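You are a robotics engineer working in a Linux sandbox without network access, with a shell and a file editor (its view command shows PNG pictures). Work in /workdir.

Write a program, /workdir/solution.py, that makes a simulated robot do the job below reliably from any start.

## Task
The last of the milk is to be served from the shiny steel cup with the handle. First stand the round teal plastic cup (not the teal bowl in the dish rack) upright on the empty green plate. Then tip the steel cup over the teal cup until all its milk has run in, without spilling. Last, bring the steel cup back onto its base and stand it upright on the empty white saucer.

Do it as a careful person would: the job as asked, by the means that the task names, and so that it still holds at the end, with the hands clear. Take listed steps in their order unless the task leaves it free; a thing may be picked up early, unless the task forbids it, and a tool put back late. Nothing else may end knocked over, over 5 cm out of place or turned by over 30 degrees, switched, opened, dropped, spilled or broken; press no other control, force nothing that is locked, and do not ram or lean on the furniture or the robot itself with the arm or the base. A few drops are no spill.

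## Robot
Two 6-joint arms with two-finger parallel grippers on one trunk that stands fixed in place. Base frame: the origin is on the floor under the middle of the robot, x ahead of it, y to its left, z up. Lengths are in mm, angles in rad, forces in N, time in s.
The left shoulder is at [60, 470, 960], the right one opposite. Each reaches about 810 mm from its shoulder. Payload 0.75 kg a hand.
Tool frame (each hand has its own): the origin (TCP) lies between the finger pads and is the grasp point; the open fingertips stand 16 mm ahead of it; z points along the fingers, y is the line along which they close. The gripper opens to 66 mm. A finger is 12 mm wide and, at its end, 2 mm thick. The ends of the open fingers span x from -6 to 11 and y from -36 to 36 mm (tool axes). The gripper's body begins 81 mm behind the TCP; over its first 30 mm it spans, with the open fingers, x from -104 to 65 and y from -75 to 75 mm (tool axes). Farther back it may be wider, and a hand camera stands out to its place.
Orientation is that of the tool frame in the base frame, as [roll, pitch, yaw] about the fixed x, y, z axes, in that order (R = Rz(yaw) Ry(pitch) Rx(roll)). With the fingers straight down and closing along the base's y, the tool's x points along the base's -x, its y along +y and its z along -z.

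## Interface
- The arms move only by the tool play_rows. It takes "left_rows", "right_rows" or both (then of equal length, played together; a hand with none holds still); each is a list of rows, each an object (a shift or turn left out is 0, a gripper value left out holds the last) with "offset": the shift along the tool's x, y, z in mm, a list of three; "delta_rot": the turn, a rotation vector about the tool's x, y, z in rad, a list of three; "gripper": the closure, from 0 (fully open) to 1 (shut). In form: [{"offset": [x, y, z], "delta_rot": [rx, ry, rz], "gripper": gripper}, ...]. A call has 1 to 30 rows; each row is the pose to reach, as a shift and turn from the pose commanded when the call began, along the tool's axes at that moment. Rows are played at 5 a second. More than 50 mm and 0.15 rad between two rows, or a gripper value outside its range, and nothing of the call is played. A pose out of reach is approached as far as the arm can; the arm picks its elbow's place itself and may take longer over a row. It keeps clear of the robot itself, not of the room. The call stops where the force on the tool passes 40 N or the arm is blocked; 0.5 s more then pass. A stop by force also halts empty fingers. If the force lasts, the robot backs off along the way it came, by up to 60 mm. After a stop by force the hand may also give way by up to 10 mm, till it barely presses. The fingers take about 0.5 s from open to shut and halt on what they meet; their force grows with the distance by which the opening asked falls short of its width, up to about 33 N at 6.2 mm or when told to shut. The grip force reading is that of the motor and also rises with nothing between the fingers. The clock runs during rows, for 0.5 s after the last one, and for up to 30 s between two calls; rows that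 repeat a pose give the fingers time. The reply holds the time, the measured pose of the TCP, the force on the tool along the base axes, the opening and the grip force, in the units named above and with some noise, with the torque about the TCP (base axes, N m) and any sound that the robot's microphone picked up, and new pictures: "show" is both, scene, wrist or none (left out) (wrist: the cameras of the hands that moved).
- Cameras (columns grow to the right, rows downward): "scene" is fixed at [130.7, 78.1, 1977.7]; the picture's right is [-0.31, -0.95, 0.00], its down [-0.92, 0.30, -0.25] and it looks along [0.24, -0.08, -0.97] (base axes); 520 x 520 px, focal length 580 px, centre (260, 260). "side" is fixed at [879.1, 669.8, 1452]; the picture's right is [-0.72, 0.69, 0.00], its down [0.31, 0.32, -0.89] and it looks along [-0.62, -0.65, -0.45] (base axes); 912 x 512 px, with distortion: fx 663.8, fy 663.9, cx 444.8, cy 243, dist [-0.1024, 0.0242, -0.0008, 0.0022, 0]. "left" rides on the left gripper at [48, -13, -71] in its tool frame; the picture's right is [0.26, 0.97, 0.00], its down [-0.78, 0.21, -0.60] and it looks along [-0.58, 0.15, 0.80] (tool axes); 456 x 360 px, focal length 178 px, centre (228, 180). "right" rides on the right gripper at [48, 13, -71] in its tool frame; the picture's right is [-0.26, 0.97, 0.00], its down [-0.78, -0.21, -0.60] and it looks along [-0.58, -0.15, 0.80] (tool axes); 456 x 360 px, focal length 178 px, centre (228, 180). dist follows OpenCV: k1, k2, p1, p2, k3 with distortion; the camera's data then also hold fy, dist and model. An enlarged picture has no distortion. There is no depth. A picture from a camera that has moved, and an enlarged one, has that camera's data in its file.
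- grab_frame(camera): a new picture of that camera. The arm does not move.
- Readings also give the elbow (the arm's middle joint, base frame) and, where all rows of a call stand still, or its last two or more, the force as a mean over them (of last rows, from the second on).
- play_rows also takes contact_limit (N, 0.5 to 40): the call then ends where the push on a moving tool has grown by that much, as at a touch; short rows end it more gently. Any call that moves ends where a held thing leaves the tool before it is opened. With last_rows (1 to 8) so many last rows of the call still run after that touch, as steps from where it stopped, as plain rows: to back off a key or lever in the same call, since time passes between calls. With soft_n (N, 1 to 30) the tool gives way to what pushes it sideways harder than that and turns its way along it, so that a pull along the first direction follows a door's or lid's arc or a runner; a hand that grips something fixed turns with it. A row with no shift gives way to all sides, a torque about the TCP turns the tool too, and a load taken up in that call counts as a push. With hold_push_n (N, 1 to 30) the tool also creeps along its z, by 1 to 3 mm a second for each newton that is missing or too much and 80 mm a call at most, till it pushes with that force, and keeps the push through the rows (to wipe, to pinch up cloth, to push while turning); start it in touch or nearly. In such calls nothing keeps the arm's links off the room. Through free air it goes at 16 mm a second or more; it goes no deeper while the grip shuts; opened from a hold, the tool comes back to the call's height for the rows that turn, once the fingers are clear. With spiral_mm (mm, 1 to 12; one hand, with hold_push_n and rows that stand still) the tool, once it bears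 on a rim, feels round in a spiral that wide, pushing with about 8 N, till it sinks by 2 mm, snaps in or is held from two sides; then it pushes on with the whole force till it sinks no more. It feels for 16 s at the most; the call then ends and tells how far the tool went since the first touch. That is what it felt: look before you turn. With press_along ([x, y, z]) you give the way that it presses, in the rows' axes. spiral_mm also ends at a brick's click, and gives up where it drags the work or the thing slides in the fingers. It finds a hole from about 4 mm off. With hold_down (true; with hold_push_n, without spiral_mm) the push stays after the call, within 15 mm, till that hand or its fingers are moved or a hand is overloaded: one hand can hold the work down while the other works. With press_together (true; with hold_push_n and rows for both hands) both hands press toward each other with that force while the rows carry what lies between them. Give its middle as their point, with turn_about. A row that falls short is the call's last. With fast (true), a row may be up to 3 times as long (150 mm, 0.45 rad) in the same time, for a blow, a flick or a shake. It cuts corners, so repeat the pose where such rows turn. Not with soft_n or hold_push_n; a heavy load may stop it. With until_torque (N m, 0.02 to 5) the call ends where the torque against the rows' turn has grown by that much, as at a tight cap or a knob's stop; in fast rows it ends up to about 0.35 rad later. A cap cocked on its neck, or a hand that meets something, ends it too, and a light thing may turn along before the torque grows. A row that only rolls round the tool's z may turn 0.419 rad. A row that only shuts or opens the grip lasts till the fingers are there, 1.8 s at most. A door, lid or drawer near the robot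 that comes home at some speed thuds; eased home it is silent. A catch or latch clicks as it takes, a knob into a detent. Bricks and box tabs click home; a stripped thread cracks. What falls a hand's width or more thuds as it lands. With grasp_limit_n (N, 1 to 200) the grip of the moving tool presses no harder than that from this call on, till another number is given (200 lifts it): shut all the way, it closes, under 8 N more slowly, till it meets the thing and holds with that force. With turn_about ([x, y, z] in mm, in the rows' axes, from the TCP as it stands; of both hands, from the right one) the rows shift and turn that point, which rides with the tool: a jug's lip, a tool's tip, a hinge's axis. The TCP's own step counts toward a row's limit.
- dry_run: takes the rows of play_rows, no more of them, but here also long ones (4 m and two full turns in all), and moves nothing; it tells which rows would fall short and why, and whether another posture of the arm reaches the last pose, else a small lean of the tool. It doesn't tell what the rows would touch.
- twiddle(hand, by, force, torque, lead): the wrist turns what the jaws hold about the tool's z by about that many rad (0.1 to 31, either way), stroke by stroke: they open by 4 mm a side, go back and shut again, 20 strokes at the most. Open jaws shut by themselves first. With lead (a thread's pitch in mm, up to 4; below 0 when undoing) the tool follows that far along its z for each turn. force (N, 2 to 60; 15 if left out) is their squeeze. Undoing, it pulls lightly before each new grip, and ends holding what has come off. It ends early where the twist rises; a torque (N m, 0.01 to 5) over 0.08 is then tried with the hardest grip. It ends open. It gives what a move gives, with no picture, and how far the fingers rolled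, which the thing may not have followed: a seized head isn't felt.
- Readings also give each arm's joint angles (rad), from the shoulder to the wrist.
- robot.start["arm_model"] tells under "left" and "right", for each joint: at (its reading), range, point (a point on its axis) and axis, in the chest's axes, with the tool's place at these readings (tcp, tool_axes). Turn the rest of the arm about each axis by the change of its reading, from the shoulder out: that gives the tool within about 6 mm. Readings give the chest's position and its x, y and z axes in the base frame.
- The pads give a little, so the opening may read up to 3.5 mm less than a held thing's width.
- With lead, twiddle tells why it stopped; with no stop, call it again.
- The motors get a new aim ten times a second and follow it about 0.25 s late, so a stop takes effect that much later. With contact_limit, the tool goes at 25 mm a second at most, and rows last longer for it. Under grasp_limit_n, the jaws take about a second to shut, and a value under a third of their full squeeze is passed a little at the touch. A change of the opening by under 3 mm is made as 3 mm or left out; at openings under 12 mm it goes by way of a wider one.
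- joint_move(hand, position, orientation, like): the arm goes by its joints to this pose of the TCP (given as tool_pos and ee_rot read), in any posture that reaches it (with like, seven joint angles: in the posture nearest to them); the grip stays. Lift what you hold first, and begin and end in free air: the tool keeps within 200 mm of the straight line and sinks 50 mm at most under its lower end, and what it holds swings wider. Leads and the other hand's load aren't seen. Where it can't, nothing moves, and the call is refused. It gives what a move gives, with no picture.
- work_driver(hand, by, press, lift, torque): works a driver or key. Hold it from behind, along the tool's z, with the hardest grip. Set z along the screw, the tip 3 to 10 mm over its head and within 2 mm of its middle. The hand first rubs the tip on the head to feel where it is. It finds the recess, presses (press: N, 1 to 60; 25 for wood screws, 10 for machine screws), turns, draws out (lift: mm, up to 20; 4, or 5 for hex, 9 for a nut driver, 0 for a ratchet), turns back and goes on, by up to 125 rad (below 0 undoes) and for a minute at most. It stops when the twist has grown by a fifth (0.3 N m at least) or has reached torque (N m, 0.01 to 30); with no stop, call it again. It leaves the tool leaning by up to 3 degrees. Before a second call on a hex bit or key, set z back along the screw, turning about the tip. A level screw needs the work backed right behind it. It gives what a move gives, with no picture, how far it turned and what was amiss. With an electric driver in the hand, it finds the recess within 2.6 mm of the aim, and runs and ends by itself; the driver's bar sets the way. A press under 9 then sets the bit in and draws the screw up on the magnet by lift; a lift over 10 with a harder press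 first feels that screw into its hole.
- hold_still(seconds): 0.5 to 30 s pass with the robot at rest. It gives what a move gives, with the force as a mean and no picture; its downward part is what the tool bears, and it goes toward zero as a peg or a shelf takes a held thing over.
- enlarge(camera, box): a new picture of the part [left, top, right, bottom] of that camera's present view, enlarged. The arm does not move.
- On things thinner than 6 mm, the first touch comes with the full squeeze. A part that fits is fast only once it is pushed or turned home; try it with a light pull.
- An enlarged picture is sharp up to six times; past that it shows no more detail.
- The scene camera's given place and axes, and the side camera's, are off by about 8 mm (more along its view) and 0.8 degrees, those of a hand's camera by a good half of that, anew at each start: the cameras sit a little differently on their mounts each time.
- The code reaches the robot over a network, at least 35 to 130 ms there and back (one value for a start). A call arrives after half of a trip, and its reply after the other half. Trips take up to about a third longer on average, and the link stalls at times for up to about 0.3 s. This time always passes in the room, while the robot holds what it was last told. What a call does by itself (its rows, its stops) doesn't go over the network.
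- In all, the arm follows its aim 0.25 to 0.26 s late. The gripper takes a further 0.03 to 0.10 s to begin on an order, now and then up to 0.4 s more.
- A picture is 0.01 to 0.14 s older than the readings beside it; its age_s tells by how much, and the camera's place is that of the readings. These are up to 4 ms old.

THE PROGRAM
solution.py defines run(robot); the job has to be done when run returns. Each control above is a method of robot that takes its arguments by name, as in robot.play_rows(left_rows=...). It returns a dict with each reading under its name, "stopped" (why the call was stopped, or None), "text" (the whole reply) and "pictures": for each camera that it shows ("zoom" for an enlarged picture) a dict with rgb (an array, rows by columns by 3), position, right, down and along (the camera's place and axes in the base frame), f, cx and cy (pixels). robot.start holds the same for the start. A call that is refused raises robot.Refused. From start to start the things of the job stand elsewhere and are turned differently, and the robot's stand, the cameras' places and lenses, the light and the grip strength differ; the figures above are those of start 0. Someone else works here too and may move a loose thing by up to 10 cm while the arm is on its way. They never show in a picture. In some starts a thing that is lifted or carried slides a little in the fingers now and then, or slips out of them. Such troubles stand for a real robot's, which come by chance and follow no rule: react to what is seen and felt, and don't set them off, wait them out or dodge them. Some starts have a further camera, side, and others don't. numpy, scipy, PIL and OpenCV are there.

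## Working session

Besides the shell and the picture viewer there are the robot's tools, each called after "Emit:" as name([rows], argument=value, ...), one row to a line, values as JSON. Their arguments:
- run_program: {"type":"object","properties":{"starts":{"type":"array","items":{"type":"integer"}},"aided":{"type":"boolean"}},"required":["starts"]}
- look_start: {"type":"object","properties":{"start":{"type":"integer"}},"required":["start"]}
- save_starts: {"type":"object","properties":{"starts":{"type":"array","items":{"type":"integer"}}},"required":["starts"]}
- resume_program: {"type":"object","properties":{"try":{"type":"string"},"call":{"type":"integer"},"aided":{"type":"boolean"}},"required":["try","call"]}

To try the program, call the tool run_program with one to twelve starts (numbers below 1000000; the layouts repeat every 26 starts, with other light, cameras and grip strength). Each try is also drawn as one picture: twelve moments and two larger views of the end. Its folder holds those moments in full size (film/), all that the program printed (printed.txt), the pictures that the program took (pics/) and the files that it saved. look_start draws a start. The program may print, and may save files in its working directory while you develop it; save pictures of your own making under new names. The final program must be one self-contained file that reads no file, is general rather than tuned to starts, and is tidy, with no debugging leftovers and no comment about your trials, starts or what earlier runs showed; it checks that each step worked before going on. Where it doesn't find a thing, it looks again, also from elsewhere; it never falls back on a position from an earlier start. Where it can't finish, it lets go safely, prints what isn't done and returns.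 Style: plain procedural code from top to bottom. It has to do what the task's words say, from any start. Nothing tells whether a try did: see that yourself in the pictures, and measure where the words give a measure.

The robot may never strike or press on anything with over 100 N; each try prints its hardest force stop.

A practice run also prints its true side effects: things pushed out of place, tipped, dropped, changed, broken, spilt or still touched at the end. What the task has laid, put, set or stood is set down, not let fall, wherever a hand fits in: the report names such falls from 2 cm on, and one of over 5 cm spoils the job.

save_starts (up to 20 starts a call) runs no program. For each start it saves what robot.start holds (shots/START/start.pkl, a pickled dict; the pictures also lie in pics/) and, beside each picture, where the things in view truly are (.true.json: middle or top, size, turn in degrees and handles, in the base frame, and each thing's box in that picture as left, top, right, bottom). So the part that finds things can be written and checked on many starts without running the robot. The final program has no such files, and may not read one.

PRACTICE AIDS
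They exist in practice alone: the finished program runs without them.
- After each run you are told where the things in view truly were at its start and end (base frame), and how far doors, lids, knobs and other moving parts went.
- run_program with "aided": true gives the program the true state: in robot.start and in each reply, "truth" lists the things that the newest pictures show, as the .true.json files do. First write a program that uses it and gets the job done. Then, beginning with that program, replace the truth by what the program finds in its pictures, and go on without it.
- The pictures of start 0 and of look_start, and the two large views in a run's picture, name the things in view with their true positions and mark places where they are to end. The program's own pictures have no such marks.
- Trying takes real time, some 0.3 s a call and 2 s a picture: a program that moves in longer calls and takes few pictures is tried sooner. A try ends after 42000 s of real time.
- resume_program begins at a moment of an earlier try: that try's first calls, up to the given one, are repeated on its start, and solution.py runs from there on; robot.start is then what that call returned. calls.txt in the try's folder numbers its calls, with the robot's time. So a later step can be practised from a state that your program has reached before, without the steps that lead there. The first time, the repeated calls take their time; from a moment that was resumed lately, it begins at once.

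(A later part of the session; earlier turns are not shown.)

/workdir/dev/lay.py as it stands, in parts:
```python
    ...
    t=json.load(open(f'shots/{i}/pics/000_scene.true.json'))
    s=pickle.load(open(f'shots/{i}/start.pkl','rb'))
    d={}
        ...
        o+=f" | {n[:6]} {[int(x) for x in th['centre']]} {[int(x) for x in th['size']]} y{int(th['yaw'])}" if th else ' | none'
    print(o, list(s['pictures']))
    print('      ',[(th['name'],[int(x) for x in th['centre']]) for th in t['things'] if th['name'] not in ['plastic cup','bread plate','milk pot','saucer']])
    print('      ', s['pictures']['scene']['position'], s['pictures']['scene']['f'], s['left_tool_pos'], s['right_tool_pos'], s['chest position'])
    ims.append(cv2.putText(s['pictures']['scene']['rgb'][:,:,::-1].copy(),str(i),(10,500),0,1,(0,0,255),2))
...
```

View /workdir/view/scenes0.png

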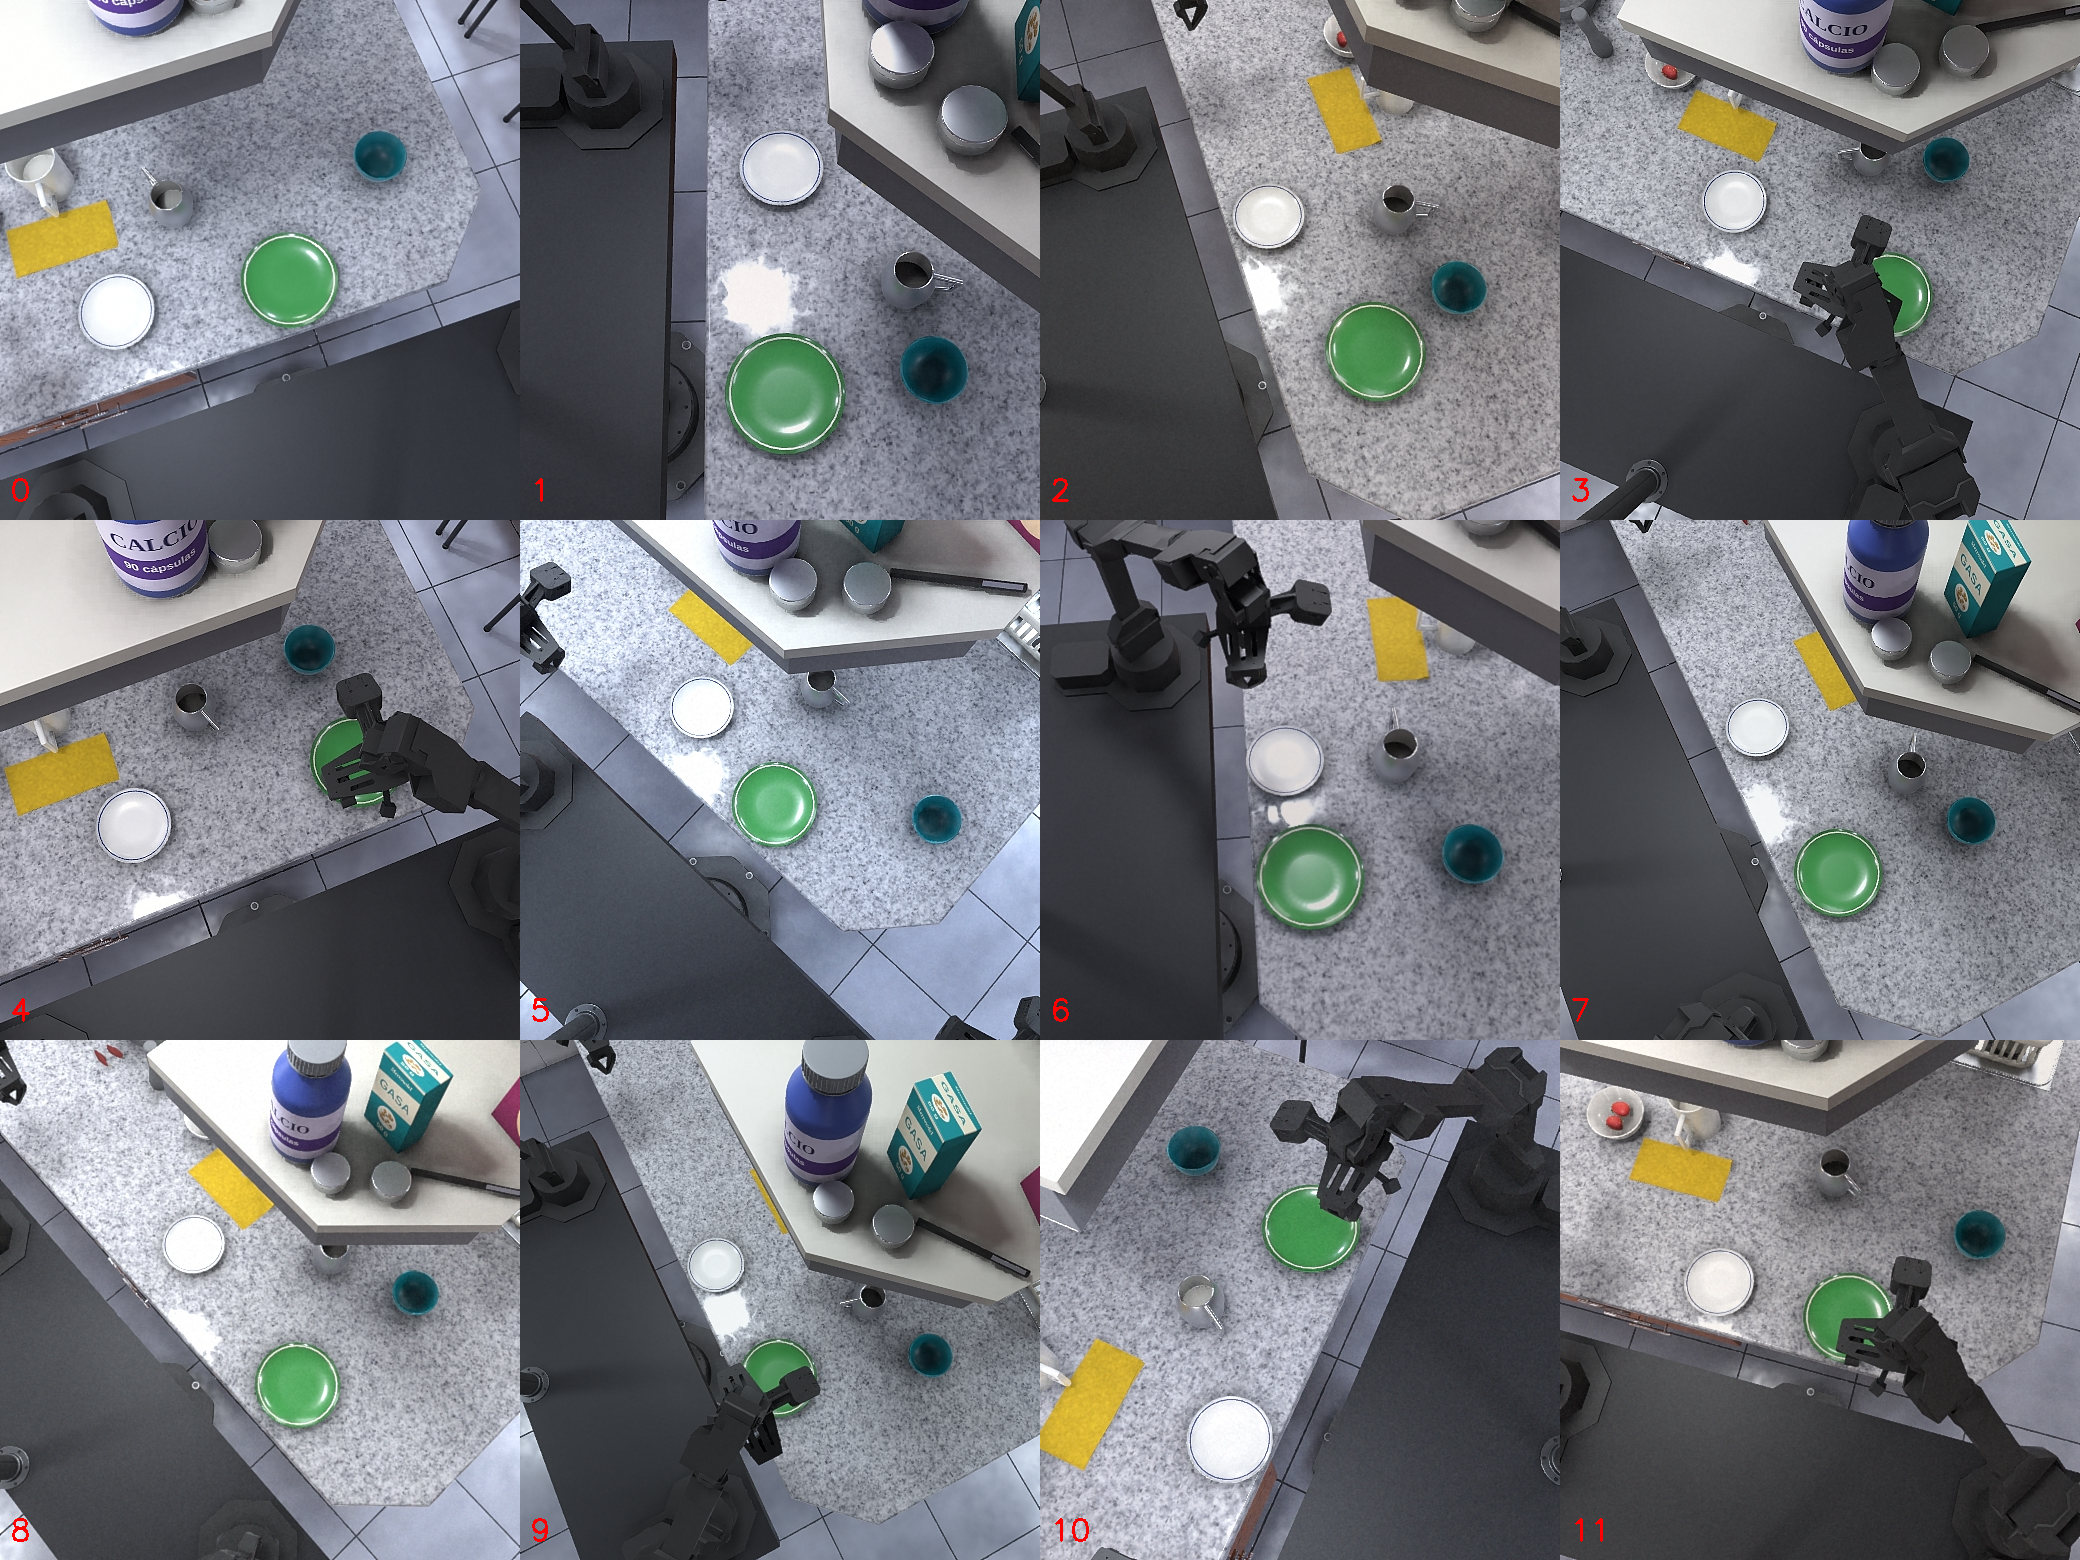

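View /workdir/view/scenes24.png

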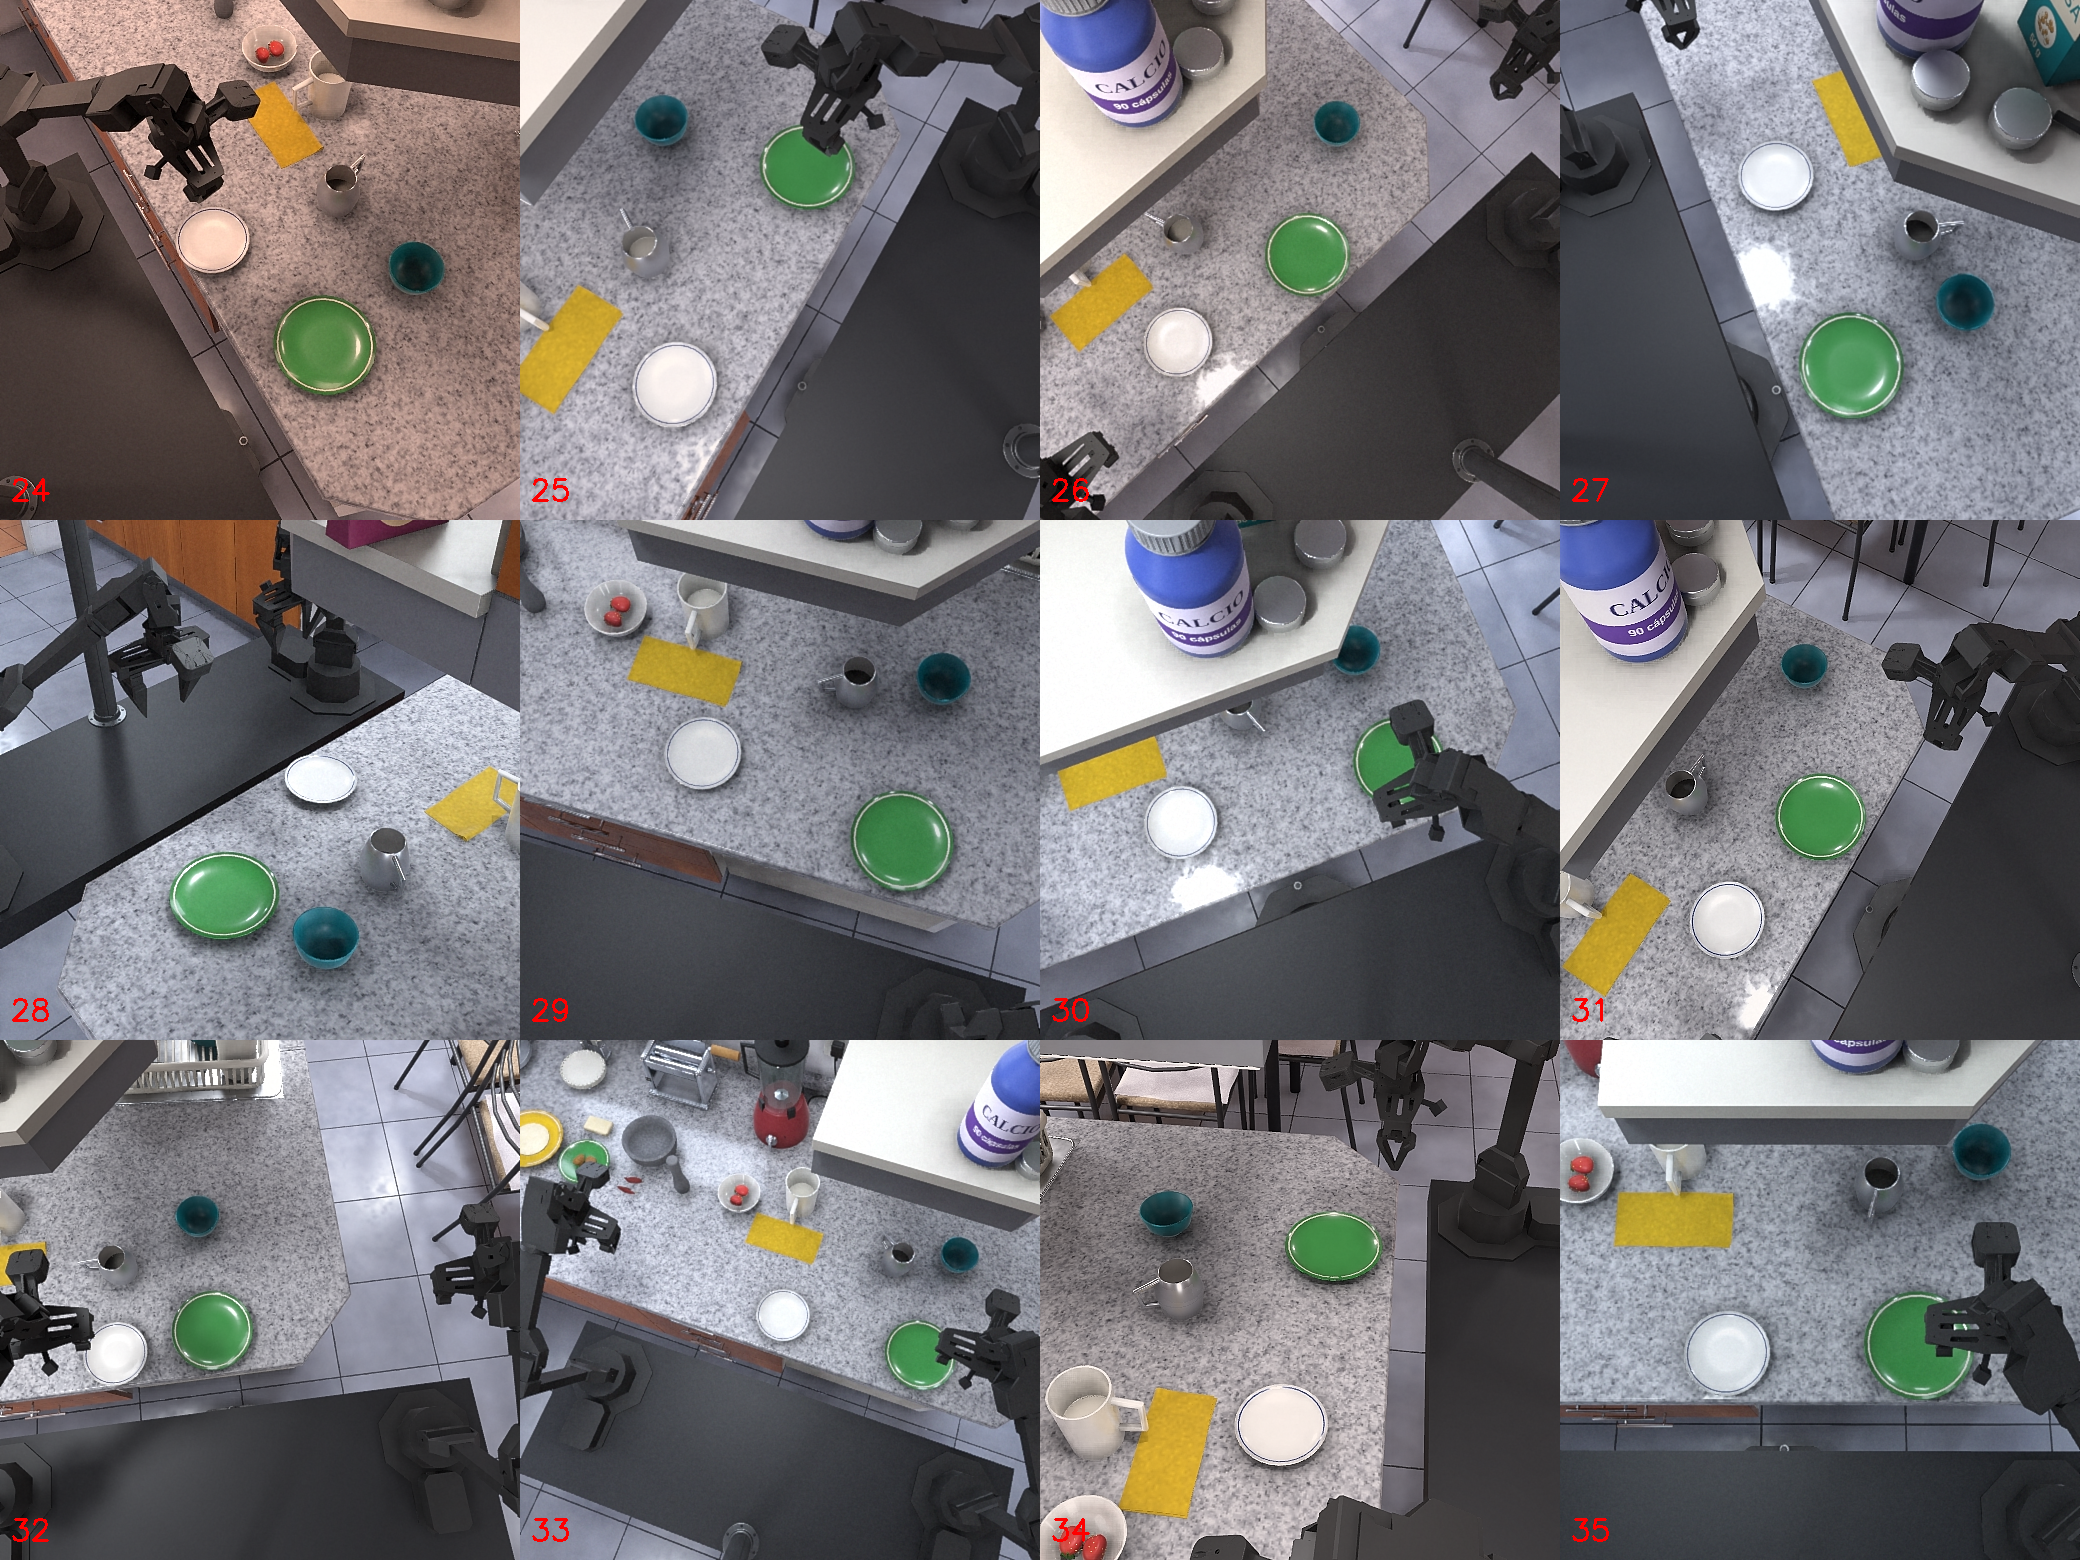

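```bash
cd /workdir; cat > dev/sides.py <<'E'
import json,pickle,numpy as np,cv2
ims=[]
for i in range(40):
    s=pickle.load(open(f'shots/{i}/start.pkl','rb'))
    p=s['pictures']['side']
    print(i,p['position'],p['along'],p['f'],p['rgb'].shape,p.get('dist'),p.get('model'), s['pictures']['left']['f'], s['pictures']['right']['f'], s['left_joint angles'], s['right_joint angles'])
    im=cv2.resize(p['rgb'][:,:,::-1],(684,384),interpolation=cv2.INTER_AREA)
    ims.append(cv2.putText(im,str(i),(10,370),0,1,(0,0,255),2))
for k in range(0,36,12):
    cv2.imwrite(f'view/sides{k}.png',np.vstack([np.hstack(ims[k+3*r:k+3*r+3]) for r in range(4)]))
E
python3 dev/sides.py
```

```text
0 [ 879.1  669.8 1452. ] [-0.6192 -0.6452 -0.4476] 663.8 (512, 912, 3) [-0.1024  0.0242 -0.0008  0.0022  0.    ] radial 177.5 177.5 [-0.002, -0.337, 0.0, 1.585, 0.002, 1.901, -0.003] [0.0, -0.335, 0.0, 1.585, -0.002, 1.901, 0.002]
1 [1178.6 -442.1 1261.3] [-0.9028  0.3688 -0.2214] 663.8 (512, 912, 3) [-0.1024  0.0242 -0.0008  0.0022  0.    ] radial 177.5 177.5 [-0.002, -0.337, 0.0, 1.583, 0.002, 1.901, 0.0] [0.0, -0.335, 0.0, 1.583, -0.002, 1.901, -0.003]
2 [ 568.  -884.6 1267.8] [-0.2193  0.9449 -0.2429] 663.8 (512, 912, 3) [-0.1024  0.0242 -0.0008  0.0022  0.    ] radial 177.5 177.5 [-0.002, -0.335, 0.0, 1.585, 0.002, 1.901, -0.003] [0.0, -0.337, 0.0, 1.583, 0.002, 1.901, -0.003]
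3 [ 726.8  848.7 1472. ] [-0.3703 -0.8455 -0.3848] 663.8 (512, 912, 3) [-0.1024  0.0242 -0.0008  0.0022  0.    ] radial 177.5 177.5 [-0.002, -0.29, 0.0, 1.417, 0.002, 2.023, -0.005] [0.853, -0.002, 0.0, 1.098, 0.0, 2.056, 0.852]
4 [  957.1 -1005.8  1567.5] [-0.4925  0.7432 -0.4529] 663.8 (512, 912, 3) [-0.1024  0.0242 -0.0008  0.0022  0.    ] radial 177.5 177.5 [-0.002, -0.288, 0.0, 1.414, 0.0, 2.025, -0.003] [0.857, 0.087, 0.0, 0.986, 0.0, 2.079, 0.855]
5 [  697.5 -1173.6  1515.9] [-0.2349  0.8954 -0.3782] 663.8 (512, 912, 3) [-0.1024  0.0242 -0.0008  0.0022  0.    ] radial 177.5 177.5 [0.002, -0.335, 0.0, 1.585, 0.0, 1.901, 0.002] [0.002, -0.337, 0.0, 1.583, -0.003, 1.901, 0.002]
6 [ 583.6  700.7 1406.8] [-0.2897 -0.8301 -0.4765] 663.8 (512, 912, 3) [-0.1024  0.0242 -0.0008  0.0022  0.    ] radial 177.5 177.5 [0.853, 0.042, 0.0, 1.044, -0.002, 2.066, 0.852] [0.0, -0.335, 0.0, 1.583, -0.002, 1.901, -0.003]
7 [1417.5 -482.6 1287.3] [-0.9421  0.2497 -0.224 ] 663.8 (512, 912, 3) [-0.1024  0.0242 -0.0008  0.0022  0.    ] radial 177.5 177.5 [-0.002, -0.29, 0.0, 1.414, 0.0, 2.025, -0.005] [-1.091, -0.185, 0.0, 1.33, -0.002, 2.026, -1.091]
8 [  917.  -1006.2  1496.1] [-0.5992  0.6564 -0.4584] 663.8 (512, 912, 3) [-0.1024  0.0242 -0.0008  0.0022  0.    ] radial 177.5 177.5 [0.002, -0.288, 0.0, 1.412, -0.002, 2.025, 0.002] [-1.059, -0.187, 0.0, 1.33, 0.0, 2.026, -1.059]
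9 [ 781.2  887.9 1470. ] [-0.398  -0.8474 -0.3515] 663.8 (512, 912, 3) [-0.1024  0.0242 -0.0008  0.0022  0.    ] radial 177.5 177.5 [0.002, -0.29, 0.0, 1.412, -0.002, 2.026, 0.002] [0.618, -0.246, 0.0, 1.36, -0.002, 2.035, 0.618]
10 [1153.9 -365.9 1416.7] [-0.7901  0.3961 -0.4677] 601.9 (512, 912, 3) [-0.1024  0.0242 -0.0008  0.0022  0.    ] radial 177.5 177.5 [0.0, -0.288, 0.0, 1.415, -0.002, 2.023, -0.003] [1.04, 0.33, 0.0, 0.632, 0.0, 2.192, 1.04]
11 [ 852.8  811.6 1415.3] [-0.531  -0.7698 -0.3542] 663.8 (512, 912, 3) [-0.1024  0.0242 -0.0008  0.0022  0.    ] radial 177.5 177.5 [0.002, -0.286, 0.0, 1.41, -0.002, 2.028, 0.003] [1.038, 0.246, 0.0, 0.763, -0.002, 2.145, 1.038]
12 [ 992.4 -982.3 1585.6] [-0.5495  0.7097 -0.4409] 663.8 (512, 912, 3) [-0.1024  0.0242 -0.0008  0.0022  0.    ] radial 177.5 177.5 [-0.002, -0.335, 0.0, 1.585, 0.002, 1.901, -0.003] [0.002, -0.335, 0.0, 1.585, 0.002, 1.901, 0.002]
13 [ 595.  -921.9 1315.4] [-0.2093  0.9435 -0.2569] 663.8 (512, 912, 3) [-0.1024  0.0242 -0.0008  0.0022  0.    ] radial 177.5 177.5 [1.04, 0.321, 0.0, 0.644, 0.0, 2.189, 1.04] [0.0, -0.335, 0.0, 1.585, 0.0, 1.902, 0.002]
14 [ 898.9 -693.9 1414. ] [-0.6578  0.632  -0.4098] 663.8 (512, 912, 3) [-0.1024  0.0242 -0.0008  0.0022  0.    ] radial 177.5 177.5 [0.864, 0.199, 0.0, 0.829, 0.0, 2.124, 0.862] [0.0, -0.335, 0.0, 1.585, 0.0, 1.901, 0.0]
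15 [ 857.1  626.9 1307.9] [-0.6045 -0.7405 -0.2937] 663.8 (512, 912, 3) [-0.1024  0.0242 -0.0008  0.0022  0.    ] radial 177.5 177.5 [1.038, 0.215, 0.0, 0.81, 0.0, 2.129, 1.037] [-0.002, -0.337, 0.0, 1.585, 0.002, 1.901, -0.002]
16 [  891.1 -1078.2  1247.7] [-0.6128  0.7637 -0.2028] 663.8 (512, 912, 3) [-0.1024  0.0242 -0.0008  0.0022  0.    ] radial 177.5 177.5 [0.002, -0.29, 0.0, 1.415, -0.002, 2.023, 0.003] [-1.143, -0.187, 0.0, 1.332, -0.003, 2.025, -1.141]
17 [ 584.5  887.3 1415.4] [-0.2303 -0.8993 -0.3718] 663.8 (512, 912, 3) [-0.1024  0.0242 -0.0008  0.0022  0.    ] radial 177.5 177.5 [0.002, -0.29, 0.0, 1.415, -0.002, 2.023, -0.002] [0.857, 0.096, 0.0, 0.974, 0.0, 2.084, 0.855]
18 [ 957.8 -630.4 1236.2] [-0.627   0.738  -0.2496] 622.6 (512, 912, 3) [-0.1024  0.0242 -0.0008  0.0022  0.    ] radial 177.5 177.5 [1.038, 0.244, 0.0, 0.764, 0.0, 2.145, 1.037] [1.04, 0.333, 0.0, 0.627, 0.0, 2.19, 1.04]
19 [  616.9 -1192.3  1300.6] [-0.1954  0.9575 -0.2121] 663.8 (512, 912, 3) [-0.1024  0.0242 -0.0008  0.0022  0.    ] radial 177.5 177.5 [-0.002, -0.29, 0.0, 1.417, 0.002, 2.021, -0.003] [1.038, 0.215, 0.0, 0.808, 0.002, 2.129, 1.038]
20 [ 597.1 -747.3 1347.6] [-0.3178  0.8589 -0.4017] 590.2 (512, 912, 3) [-0.1024  0.0242 -0.0008  0.0022  0.    ] radial 177.5 177.5 [0.0, -0.291, 0.0, 1.419, 0.0, 2.021, -0.002] [0.864, 0.183, 0.0, 0.853, 0.002, 2.115, 0.862]
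21 [ 593.8  896.5 1326.9] [-0.2678 -0.92   -0.2861] 663.8 (512, 912, 3) [-0.1024  0.0242 -0.0008  0.0022  0.    ] radial 177.5 177.5 [0.002, -0.29, 0.0, 1.414, -0.002, 2.026, 0.002] [0.859, 0.113, 0.0, 0.949, 0.0, 2.089, 0.857]
22 [1593.5 -321.7 1352. ] [-0.9472  0.2121 -0.2404] 663.8 (512, 912, 3) [-0.1024  0.0242 -0.0008  0.0022  0.    ] radial 177.5 177.5 [0.002, -0.337, 0.0, 1.583, -0.002, 1.901, 0.002] [0.0, -0.335, 0.0, 1.585, -0.002, 1.901, 0.002]
23 [ 971.3  631.7 1421.5] [-0.687  -0.6128 -0.3905] 663.8 (512, 912, 3) [-0.1024  0.0242 -0.0008  0.0022  0.    ] radial 177.5 177.5 [0.002, -0.337, 0.0, 1.585, -0.002, 1.901, 0.002] [0.0, -0.337, 0.0, 1.585, 0.002, 1.901, 0.002]
24 [ 934.6 -738.1 1282.2] [-0.661   0.7141 -0.2304] 663.8 (512, 912, 3) [-0.1024  0.0242 -0.0008  0.0022  0.    ] radial 177.5 177.5 [0.857, 0.103, 0.0, 0.965, 0.0, 2.084, 0.857] [0.0, -0.337, 0.0, 1.583, -0.002, 1.901, 0.0]
25 [ 660.1 -737.2 1406. ] [-0.3481  0.8038 -0.4824] 563.8 (512, 912, 3) [-0.1024  0.0242 -0.0008  0.0022  0.    ] radial 177.5 177.5 [-0.003, -0.29, 0.0, 1.414, 0.002, 2.025, -0.003] [0.862, 0.18, 0.0, 0.857, 0.0, 2.115, 0.86]
26 [ 537.9  846.1 1400.7] [-0.1922 -0.8826 -0.4291] 627.7 (512, 912, 3) [-0.1024  0.0242 -0.0008  0.0022  0.    ] radial 177.5 177.5 [-0.002, -0.337, 0.0, 1.585, 0.002, 1.901, -0.003] [0.0, -0.335, 0.0, 1.585, -0.002, 1.901, 0.002]
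27 [ 841.1 -772.1 1311.4] [-0.5853  0.7601 -0.2822] 663.8 (512, 912, 3) [-0.1024  0.0242 -0.0008  0.0022  0.    ] radial 177.5 177.5 [-0.002, -0.337, 0.0, 1.583, 0.002, 1.901, 0.0] [0.0, -0.335, 0.0, 1.583, -0.002, 1.901, -0.003]
28 [ 611.  -716.2 1367.6] [-0.2726  0.8639 -0.4236] 587.7 (512, 912, 3) [-0.1024  0.0242 -0.0008  0.0022  0.    ] radial 177.5 177.5 [1.04, 0.29, 0.0, 0.695, 0.002, 2.168, 1.038] [1.04, 0.333, 0.0, 0.627, 0.0, 2.192, 1.04]
29 [ 888.1  844.8 1256.4] [-0.5309 -0.8311 -0.1656] 663.8 (512, 912, 3) [-0.1024  0.0242 -0.0008  0.0022  0.    ] radial 177.5 177.5 [-0.002, -0.29, 0.0, 1.417, 0.0, 2.023, -0.005] [-1.107, -0.188, 0.0, 1.333, -0.005, 2.023, -1.107]
30 [  376.2 -1160.8  1517.7] [ 0.0285  0.9103 -0.4129] 663.8 (512, 912, 3) [-0.1024  0.0242 -0.0008  0.0022  0.    ] radial 177.5 177.5 [-0.002, -0.288, 0.0, 1.412, 0.0, 2.025, -0.003] [0.853, 0.031, 0.0, 1.056, 0.0, 2.063, 0.852]
31 [ 954.3  803.8 1288.9] [-0.6159 -0.7504 -0.24  ] 663.8 (512, 912, 3) [-0.1024  0.0242 -0.0008  0.0022  0.    ] radial 177.5 177.5 [0.002, -0.286, 0.0, 1.405, 0.0, 2.032, 0.0] [1.04, 0.318, 0.0, 0.649, -0.002, 2.185, 1.038]
32 [ 951.  -696.9 1379.4] [-0.6918  0.6313 -0.3506] 663.8 (512, 912, 3) [-0.1024  0.0242 -0.0008  0.0022  0.    ] radial 177.5 177.5 [0.859, 0.129, 0.0, 0.93, 0.0, 2.094, 0.857] [0.0, -0.335, 0.0, 1.583, -0.002, 1.901, -0.003]
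33 [ 738.4 -828.4 1397.3] [-0.3946  0.7921 -0.4656] 568.9 (512, 912, 3) [-0.1024  0.0242 -0.0008  0.0022  0.    ] radial 177.5 177.5 [-0.002, -0.288, 0.0, 1.41, 0.0, 2.026, -0.005] [0.639, -0.089, 0.0, 1.197, 0.0, 2.04, 0.637]
34 [1108.2 -653.2 1305.3] [-0.7258  0.5952 -0.3448] 602.6 (512, 912, 3) [-0.1024  0.0242 -0.0008  0.0022  0.    ] radial 177.5 177.5 [0.002, -0.288, 0.0, 1.412, -0.002, 2.025, 0.002] [0.853, 0.007, 0.0, 1.087, 0.0, 2.058, 0.852]
35 [1307.4 -369.5 1414.6] [-0.8493  0.2939 -0.4384] 663.8 (512, 912, 3) [-0.1024  0.0242 -0.0008  0.0022  0.    ] radial 177.5 177.5 [0.002, -0.29, 0.0, 1.414, -0.002, 2.025, 0.002] [0.634, -0.122, 0.0, 1.236, 0.0, 2.037, 0.632]
36 [1041.4 -489.  1471.1] [-0.6777  0.4957 -0.5431] 559.3 (512, 912, 3) [-0.1024  0.0242 -0.0008  0.0022  0.    ] radial 177.5 177.5 [0.0, -0.288, 0.0, 1.414, -0.002, 2.025, -0.003] [1.04, 0.323, 0.0, 0.641, 0.0, 2.189, 1.038]
37 [ 638.2 -824.1 1268.5] [-0.2693  0.9185 -0.2895] 620.1 (512, 912, 3) [-0.1024  0.0242 -0.0008  0.0022  0.    ] radial 177.5 177.5 [0.003, -0.288, 0.0, 1.41, -0.002, 2.026, 0.003] [1.038, 0.241, 0.0, 0.77, -0.002, 2.142, 1.038]
38 [  928.7 -1048.5  1522.8] [-0.4973  0.7788 -0.3822] 663.8 (512, 912, 3) [-0.1024  0.0242 -0.0008  0.0022  0.    ] radial 177.5 177.5 [-0.002, -0.335, 0.0, 1.585, 0.002, 1.901, -0.003] [0.002, -0.335, 0.0, 1.585, 0.002, 1.901, 0.002]
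39 [ 992.8  544.6 1407.6] [-0.6874 -0.5738 -0.4453] 663.8 (512, 912, 3) [-0.1024  0.0242 -0.0008  0.0022  0.    ] radial 177.5 177.5 [1.04, 0.33, 0.0, 0.63, 0.0, 2.19, 1.04] [0.0, -0.335, 0.0, 1.585, 0.0, 1.902, 0.002]
```

View /workdir/view/sides0.png

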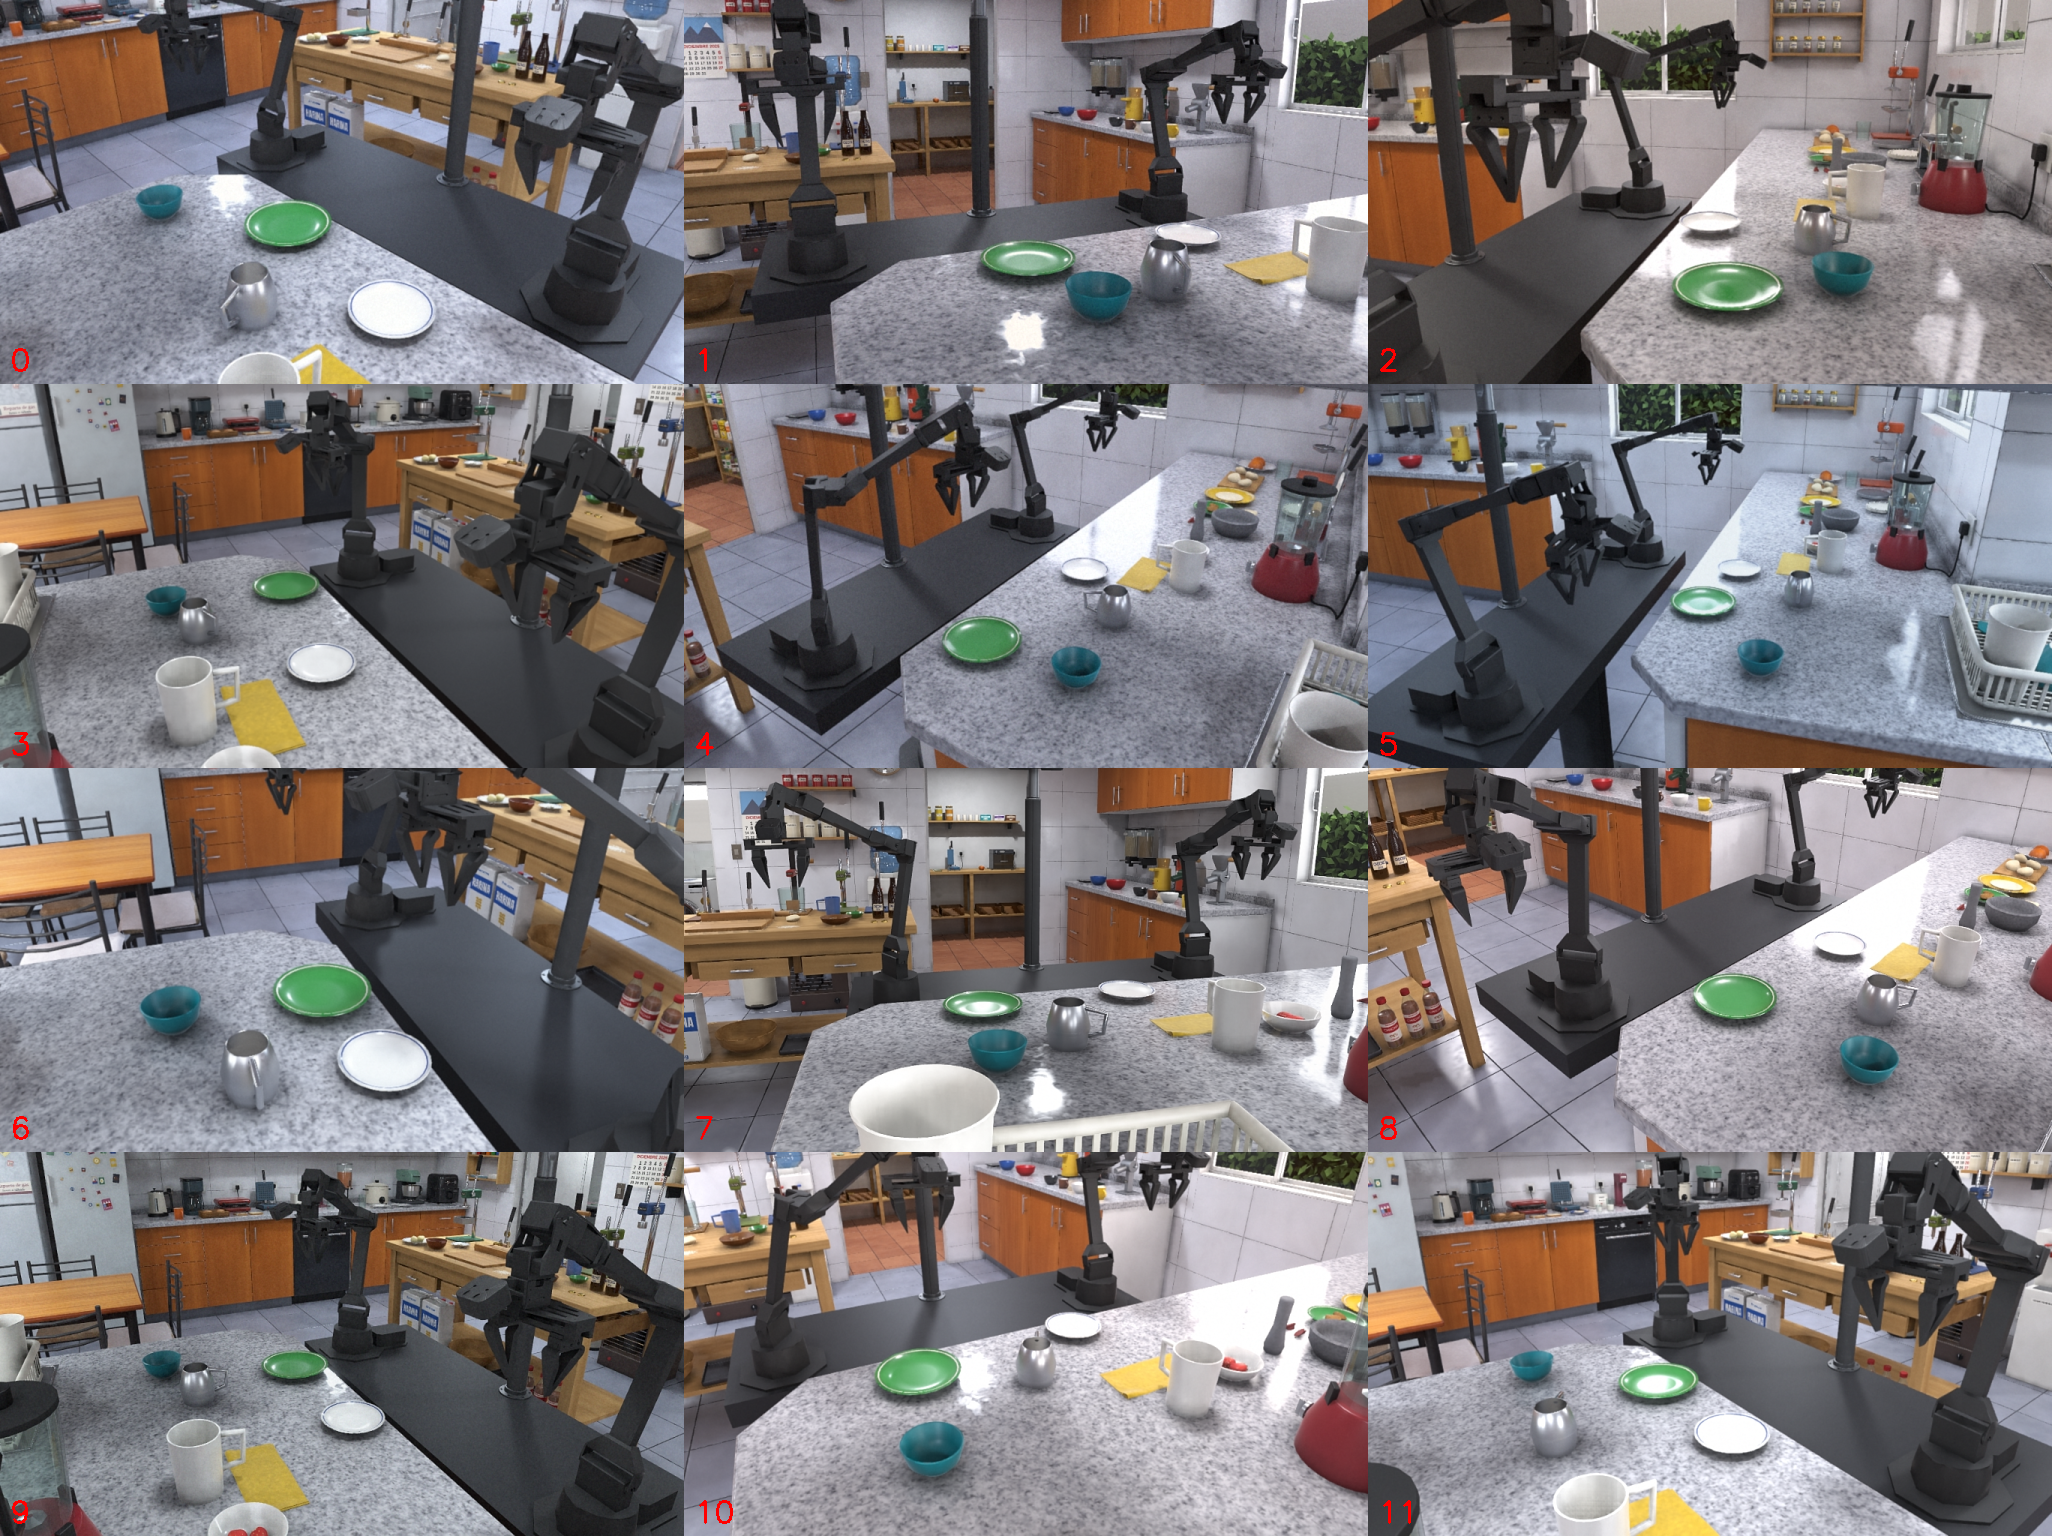

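```bash
cd /workdir; cat > solution.py <<'E'
import numpy as np, json
def run(robot):
    s = robot.start
    print(s.keys())
    print(json.dumps(s.get('truth'), default=str))
    print([a for a in dir(robot) if not a.startswith('_')])
    for cam in ['side','scene']:
        t = s['truth']
        p = s['pictures'][cam]
        things = t if isinstance(t, list) else t.get('things', t)
        for th in things:
            if th['name'] in ('milk pot','plastic cup','saucer','bread plate'):
                d = np.array(th['centre'])-p['position']
                z = d@p['along']
                x, y = d@p['right']/z, d@p['down']/z
                if 'dist' in p:
                    r2=x*x+y*y; k=1+p['dist'][0]*r2+p['dist'][1]*r2*r2; x*=k; y*=k
                u = p['cx']+p['f']*x; v = p['cy']+p['f']*y
                h = p['f']/z*max(th['size'])*0.65
                r = robot.enlarge(camera=cam, box=[int(u-h),int(v-h),int(u+h),int(v+h)])
                z = r['pictures']['zoom']
                print(cam, th['name'], {k:(v if k!='rgb' else v.shape) for k,v in z.items()}, r['text'][:300])
E
```

```text
(no output)
```

Emit:
run_program(starts=[7], aided=true)

```text
start 7: the program ran to its end; ended at 1 s after 8 calls; force stops 0; side effects: none; picture: runs/003_start7/film.png
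truly, at the start (base frame, mm): plastic cup middle [652.0, -313.0, 925.0], turned -113.0 degrees; bread plate middle [364.0, -283.0, 911.0], turned 165.0 degrees; milk pot middle [600.0, -149.0, 942.0], turned -127.0 degrees; saucer middle [349.0, 81.0, 911.0], turned 39.0 degrees; pestle middle [620.0, 480.0, 970.0], turned -90.0 degrees; dried chilli middle [560.0, 630.0, 906.0], turned -90.0 degrees; dried chilli middle [595.0, 629.0, 904.0], turned -80.0 degrees
truly, at the end (base frame, mm): plastic cup middle [652.0, -313.0, 925.0], turned -113.0 degrees; bread plate middle [364.0, -283.0, 911.0], turned 165.0 degrees; milk pot middle [600.0, -149.0, 942.0], turned -127.0 degrees; saucer middle [349.0, 81.0, 911.0], turned 39.0 degrees; pestle middle [620.0, 480.0, 970.0], turned -90.0 degrees; dried chilli middle [560.0, 630.0, 906.0], turned -90.0 degrees; dried chilli middle [595.0, 629.0, 904.0], turned -80.0 degrees
5, -482.6, 1287.3]), 'right': array([0.2562, 0.9666, 0.    ]), 'down': array([ 0.2165, -0.0574, -0.9746]), 'along': array([-0.9421,  0.2497, -0.224 ]), 'f': 3250.8, 'cx': 584.4, 'cy': -427.0, 'age_s': 0.051, 'rgb': (514, 912, 3)} 4.90 times; it has an f, cx and cy of its own
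side bread plate {'position': array([1417.5, -482.6, 1287.3]), 'right': array([0.2562, 0.9666, 0.    ]), 'down': array([ 0.2165, -0.0574, -0.9746]), 'along': array([-0.9421,  0.2497, -0.224 ]), 'f': 2447.6, 'cx': 626.7, 'cy': -18.5, 'age_s': 0.027, 'rgb': (514, 912, 3)} 3.69 times; it has an f, cx and cy of its own
side milk pot {'position': array([1417.5, -482.6, 1287.3]), 'right': array([0.2562, 0.9666, 0.    ]), 'down': array([ 0.2165, -0.0574, -0.9746]), 'along': array([-0.9421,  0.2497, -0.224 ]), 'f': 3033.4, 'cx': 89.1, 'cy': -201.3, 'age_s': 0.027, 'rgb': (514, 912, 3)} 4.57 times; it has an f, cx and cy of its own
side saucer {'position': array([1417.5, -482.6, 1287.3]), 'right': array([0.2562, 0.9666, 0.    ]), 'down': array([ 0.2165, -0.0574, -0.9746]), 'along': array([-0.9421,  0.2497, -0.224 ]), 'f': 3441.0, 'cx': -301.9, 'cy': -31.1, 'age_s': 0.05, 'rgb': (514, 912, 3)} 5.18 times; it has an f, cx and cy of its own
scene plastic cup {'position': array([ 225.4, -438.4, 2114.9]), 'right': array([ 0.8971, -0.4419,  0.    ]), 'down': array([-0.4181, -0.8487, -0.3239]), 'along': array([ 0.1431,  0.2905, -0.9461]), 'f': 4873.8, 'cx': -1040.0, 'cy': -136.2, 'age_s': 0.042, 'rgb': (520, 520, 3)} 8.25 times; it has an f, cx and cy of its own
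scene bread plate {'position': array([ 225.4, -438.4, 2114.9]), 'right': array([ 0.8971, -0.4419,  0.    ]), 'down': array([-0.4181, -0.8487, -0.3239]), 'along': array([ 0.1431,  0.2905, -0.9461]), 'f': 2670.0, 'cx': 140.2, 'cy': -180.9, 'age_s': 0.042, 'rgb': (520, 520, 3)} 4.52 times; it has an f, cx and cy of its own
scene milk pot {'position': array([ 225.4, -438.4, 2114.9]), 'right': array([ 0.8971, -0.4419,  0.    ]), 'down': array([-0.4181, -0.8487, -0.3239]), 'along': array([ 0.1431,  0.2905, -0.9461]), 'f': 4149.3, 'cx': -428.6, 'cy': 337.3, 'age_s': 0.032, 'rgb': (520, 520, 3)} 7.03 times; it has an f, cx and cy of its own
scene saucer {'position': array([ 225.4, -438.4, 2114.9]), 'right': array([ 0.8971, -0.4419,  0.    ]), 'down': array([-0.4181, -0.8487, -0.3239]), 'along': array([ 0.1431,  0.2905, -0.9461]), 'f': 3744.5, 'cx': 602.4, 'cy': 558.0, 'age_s': 0.031, 'rgb': (520, 520, 3)} 6.34 times; it has an f, cx and cy of its own
```

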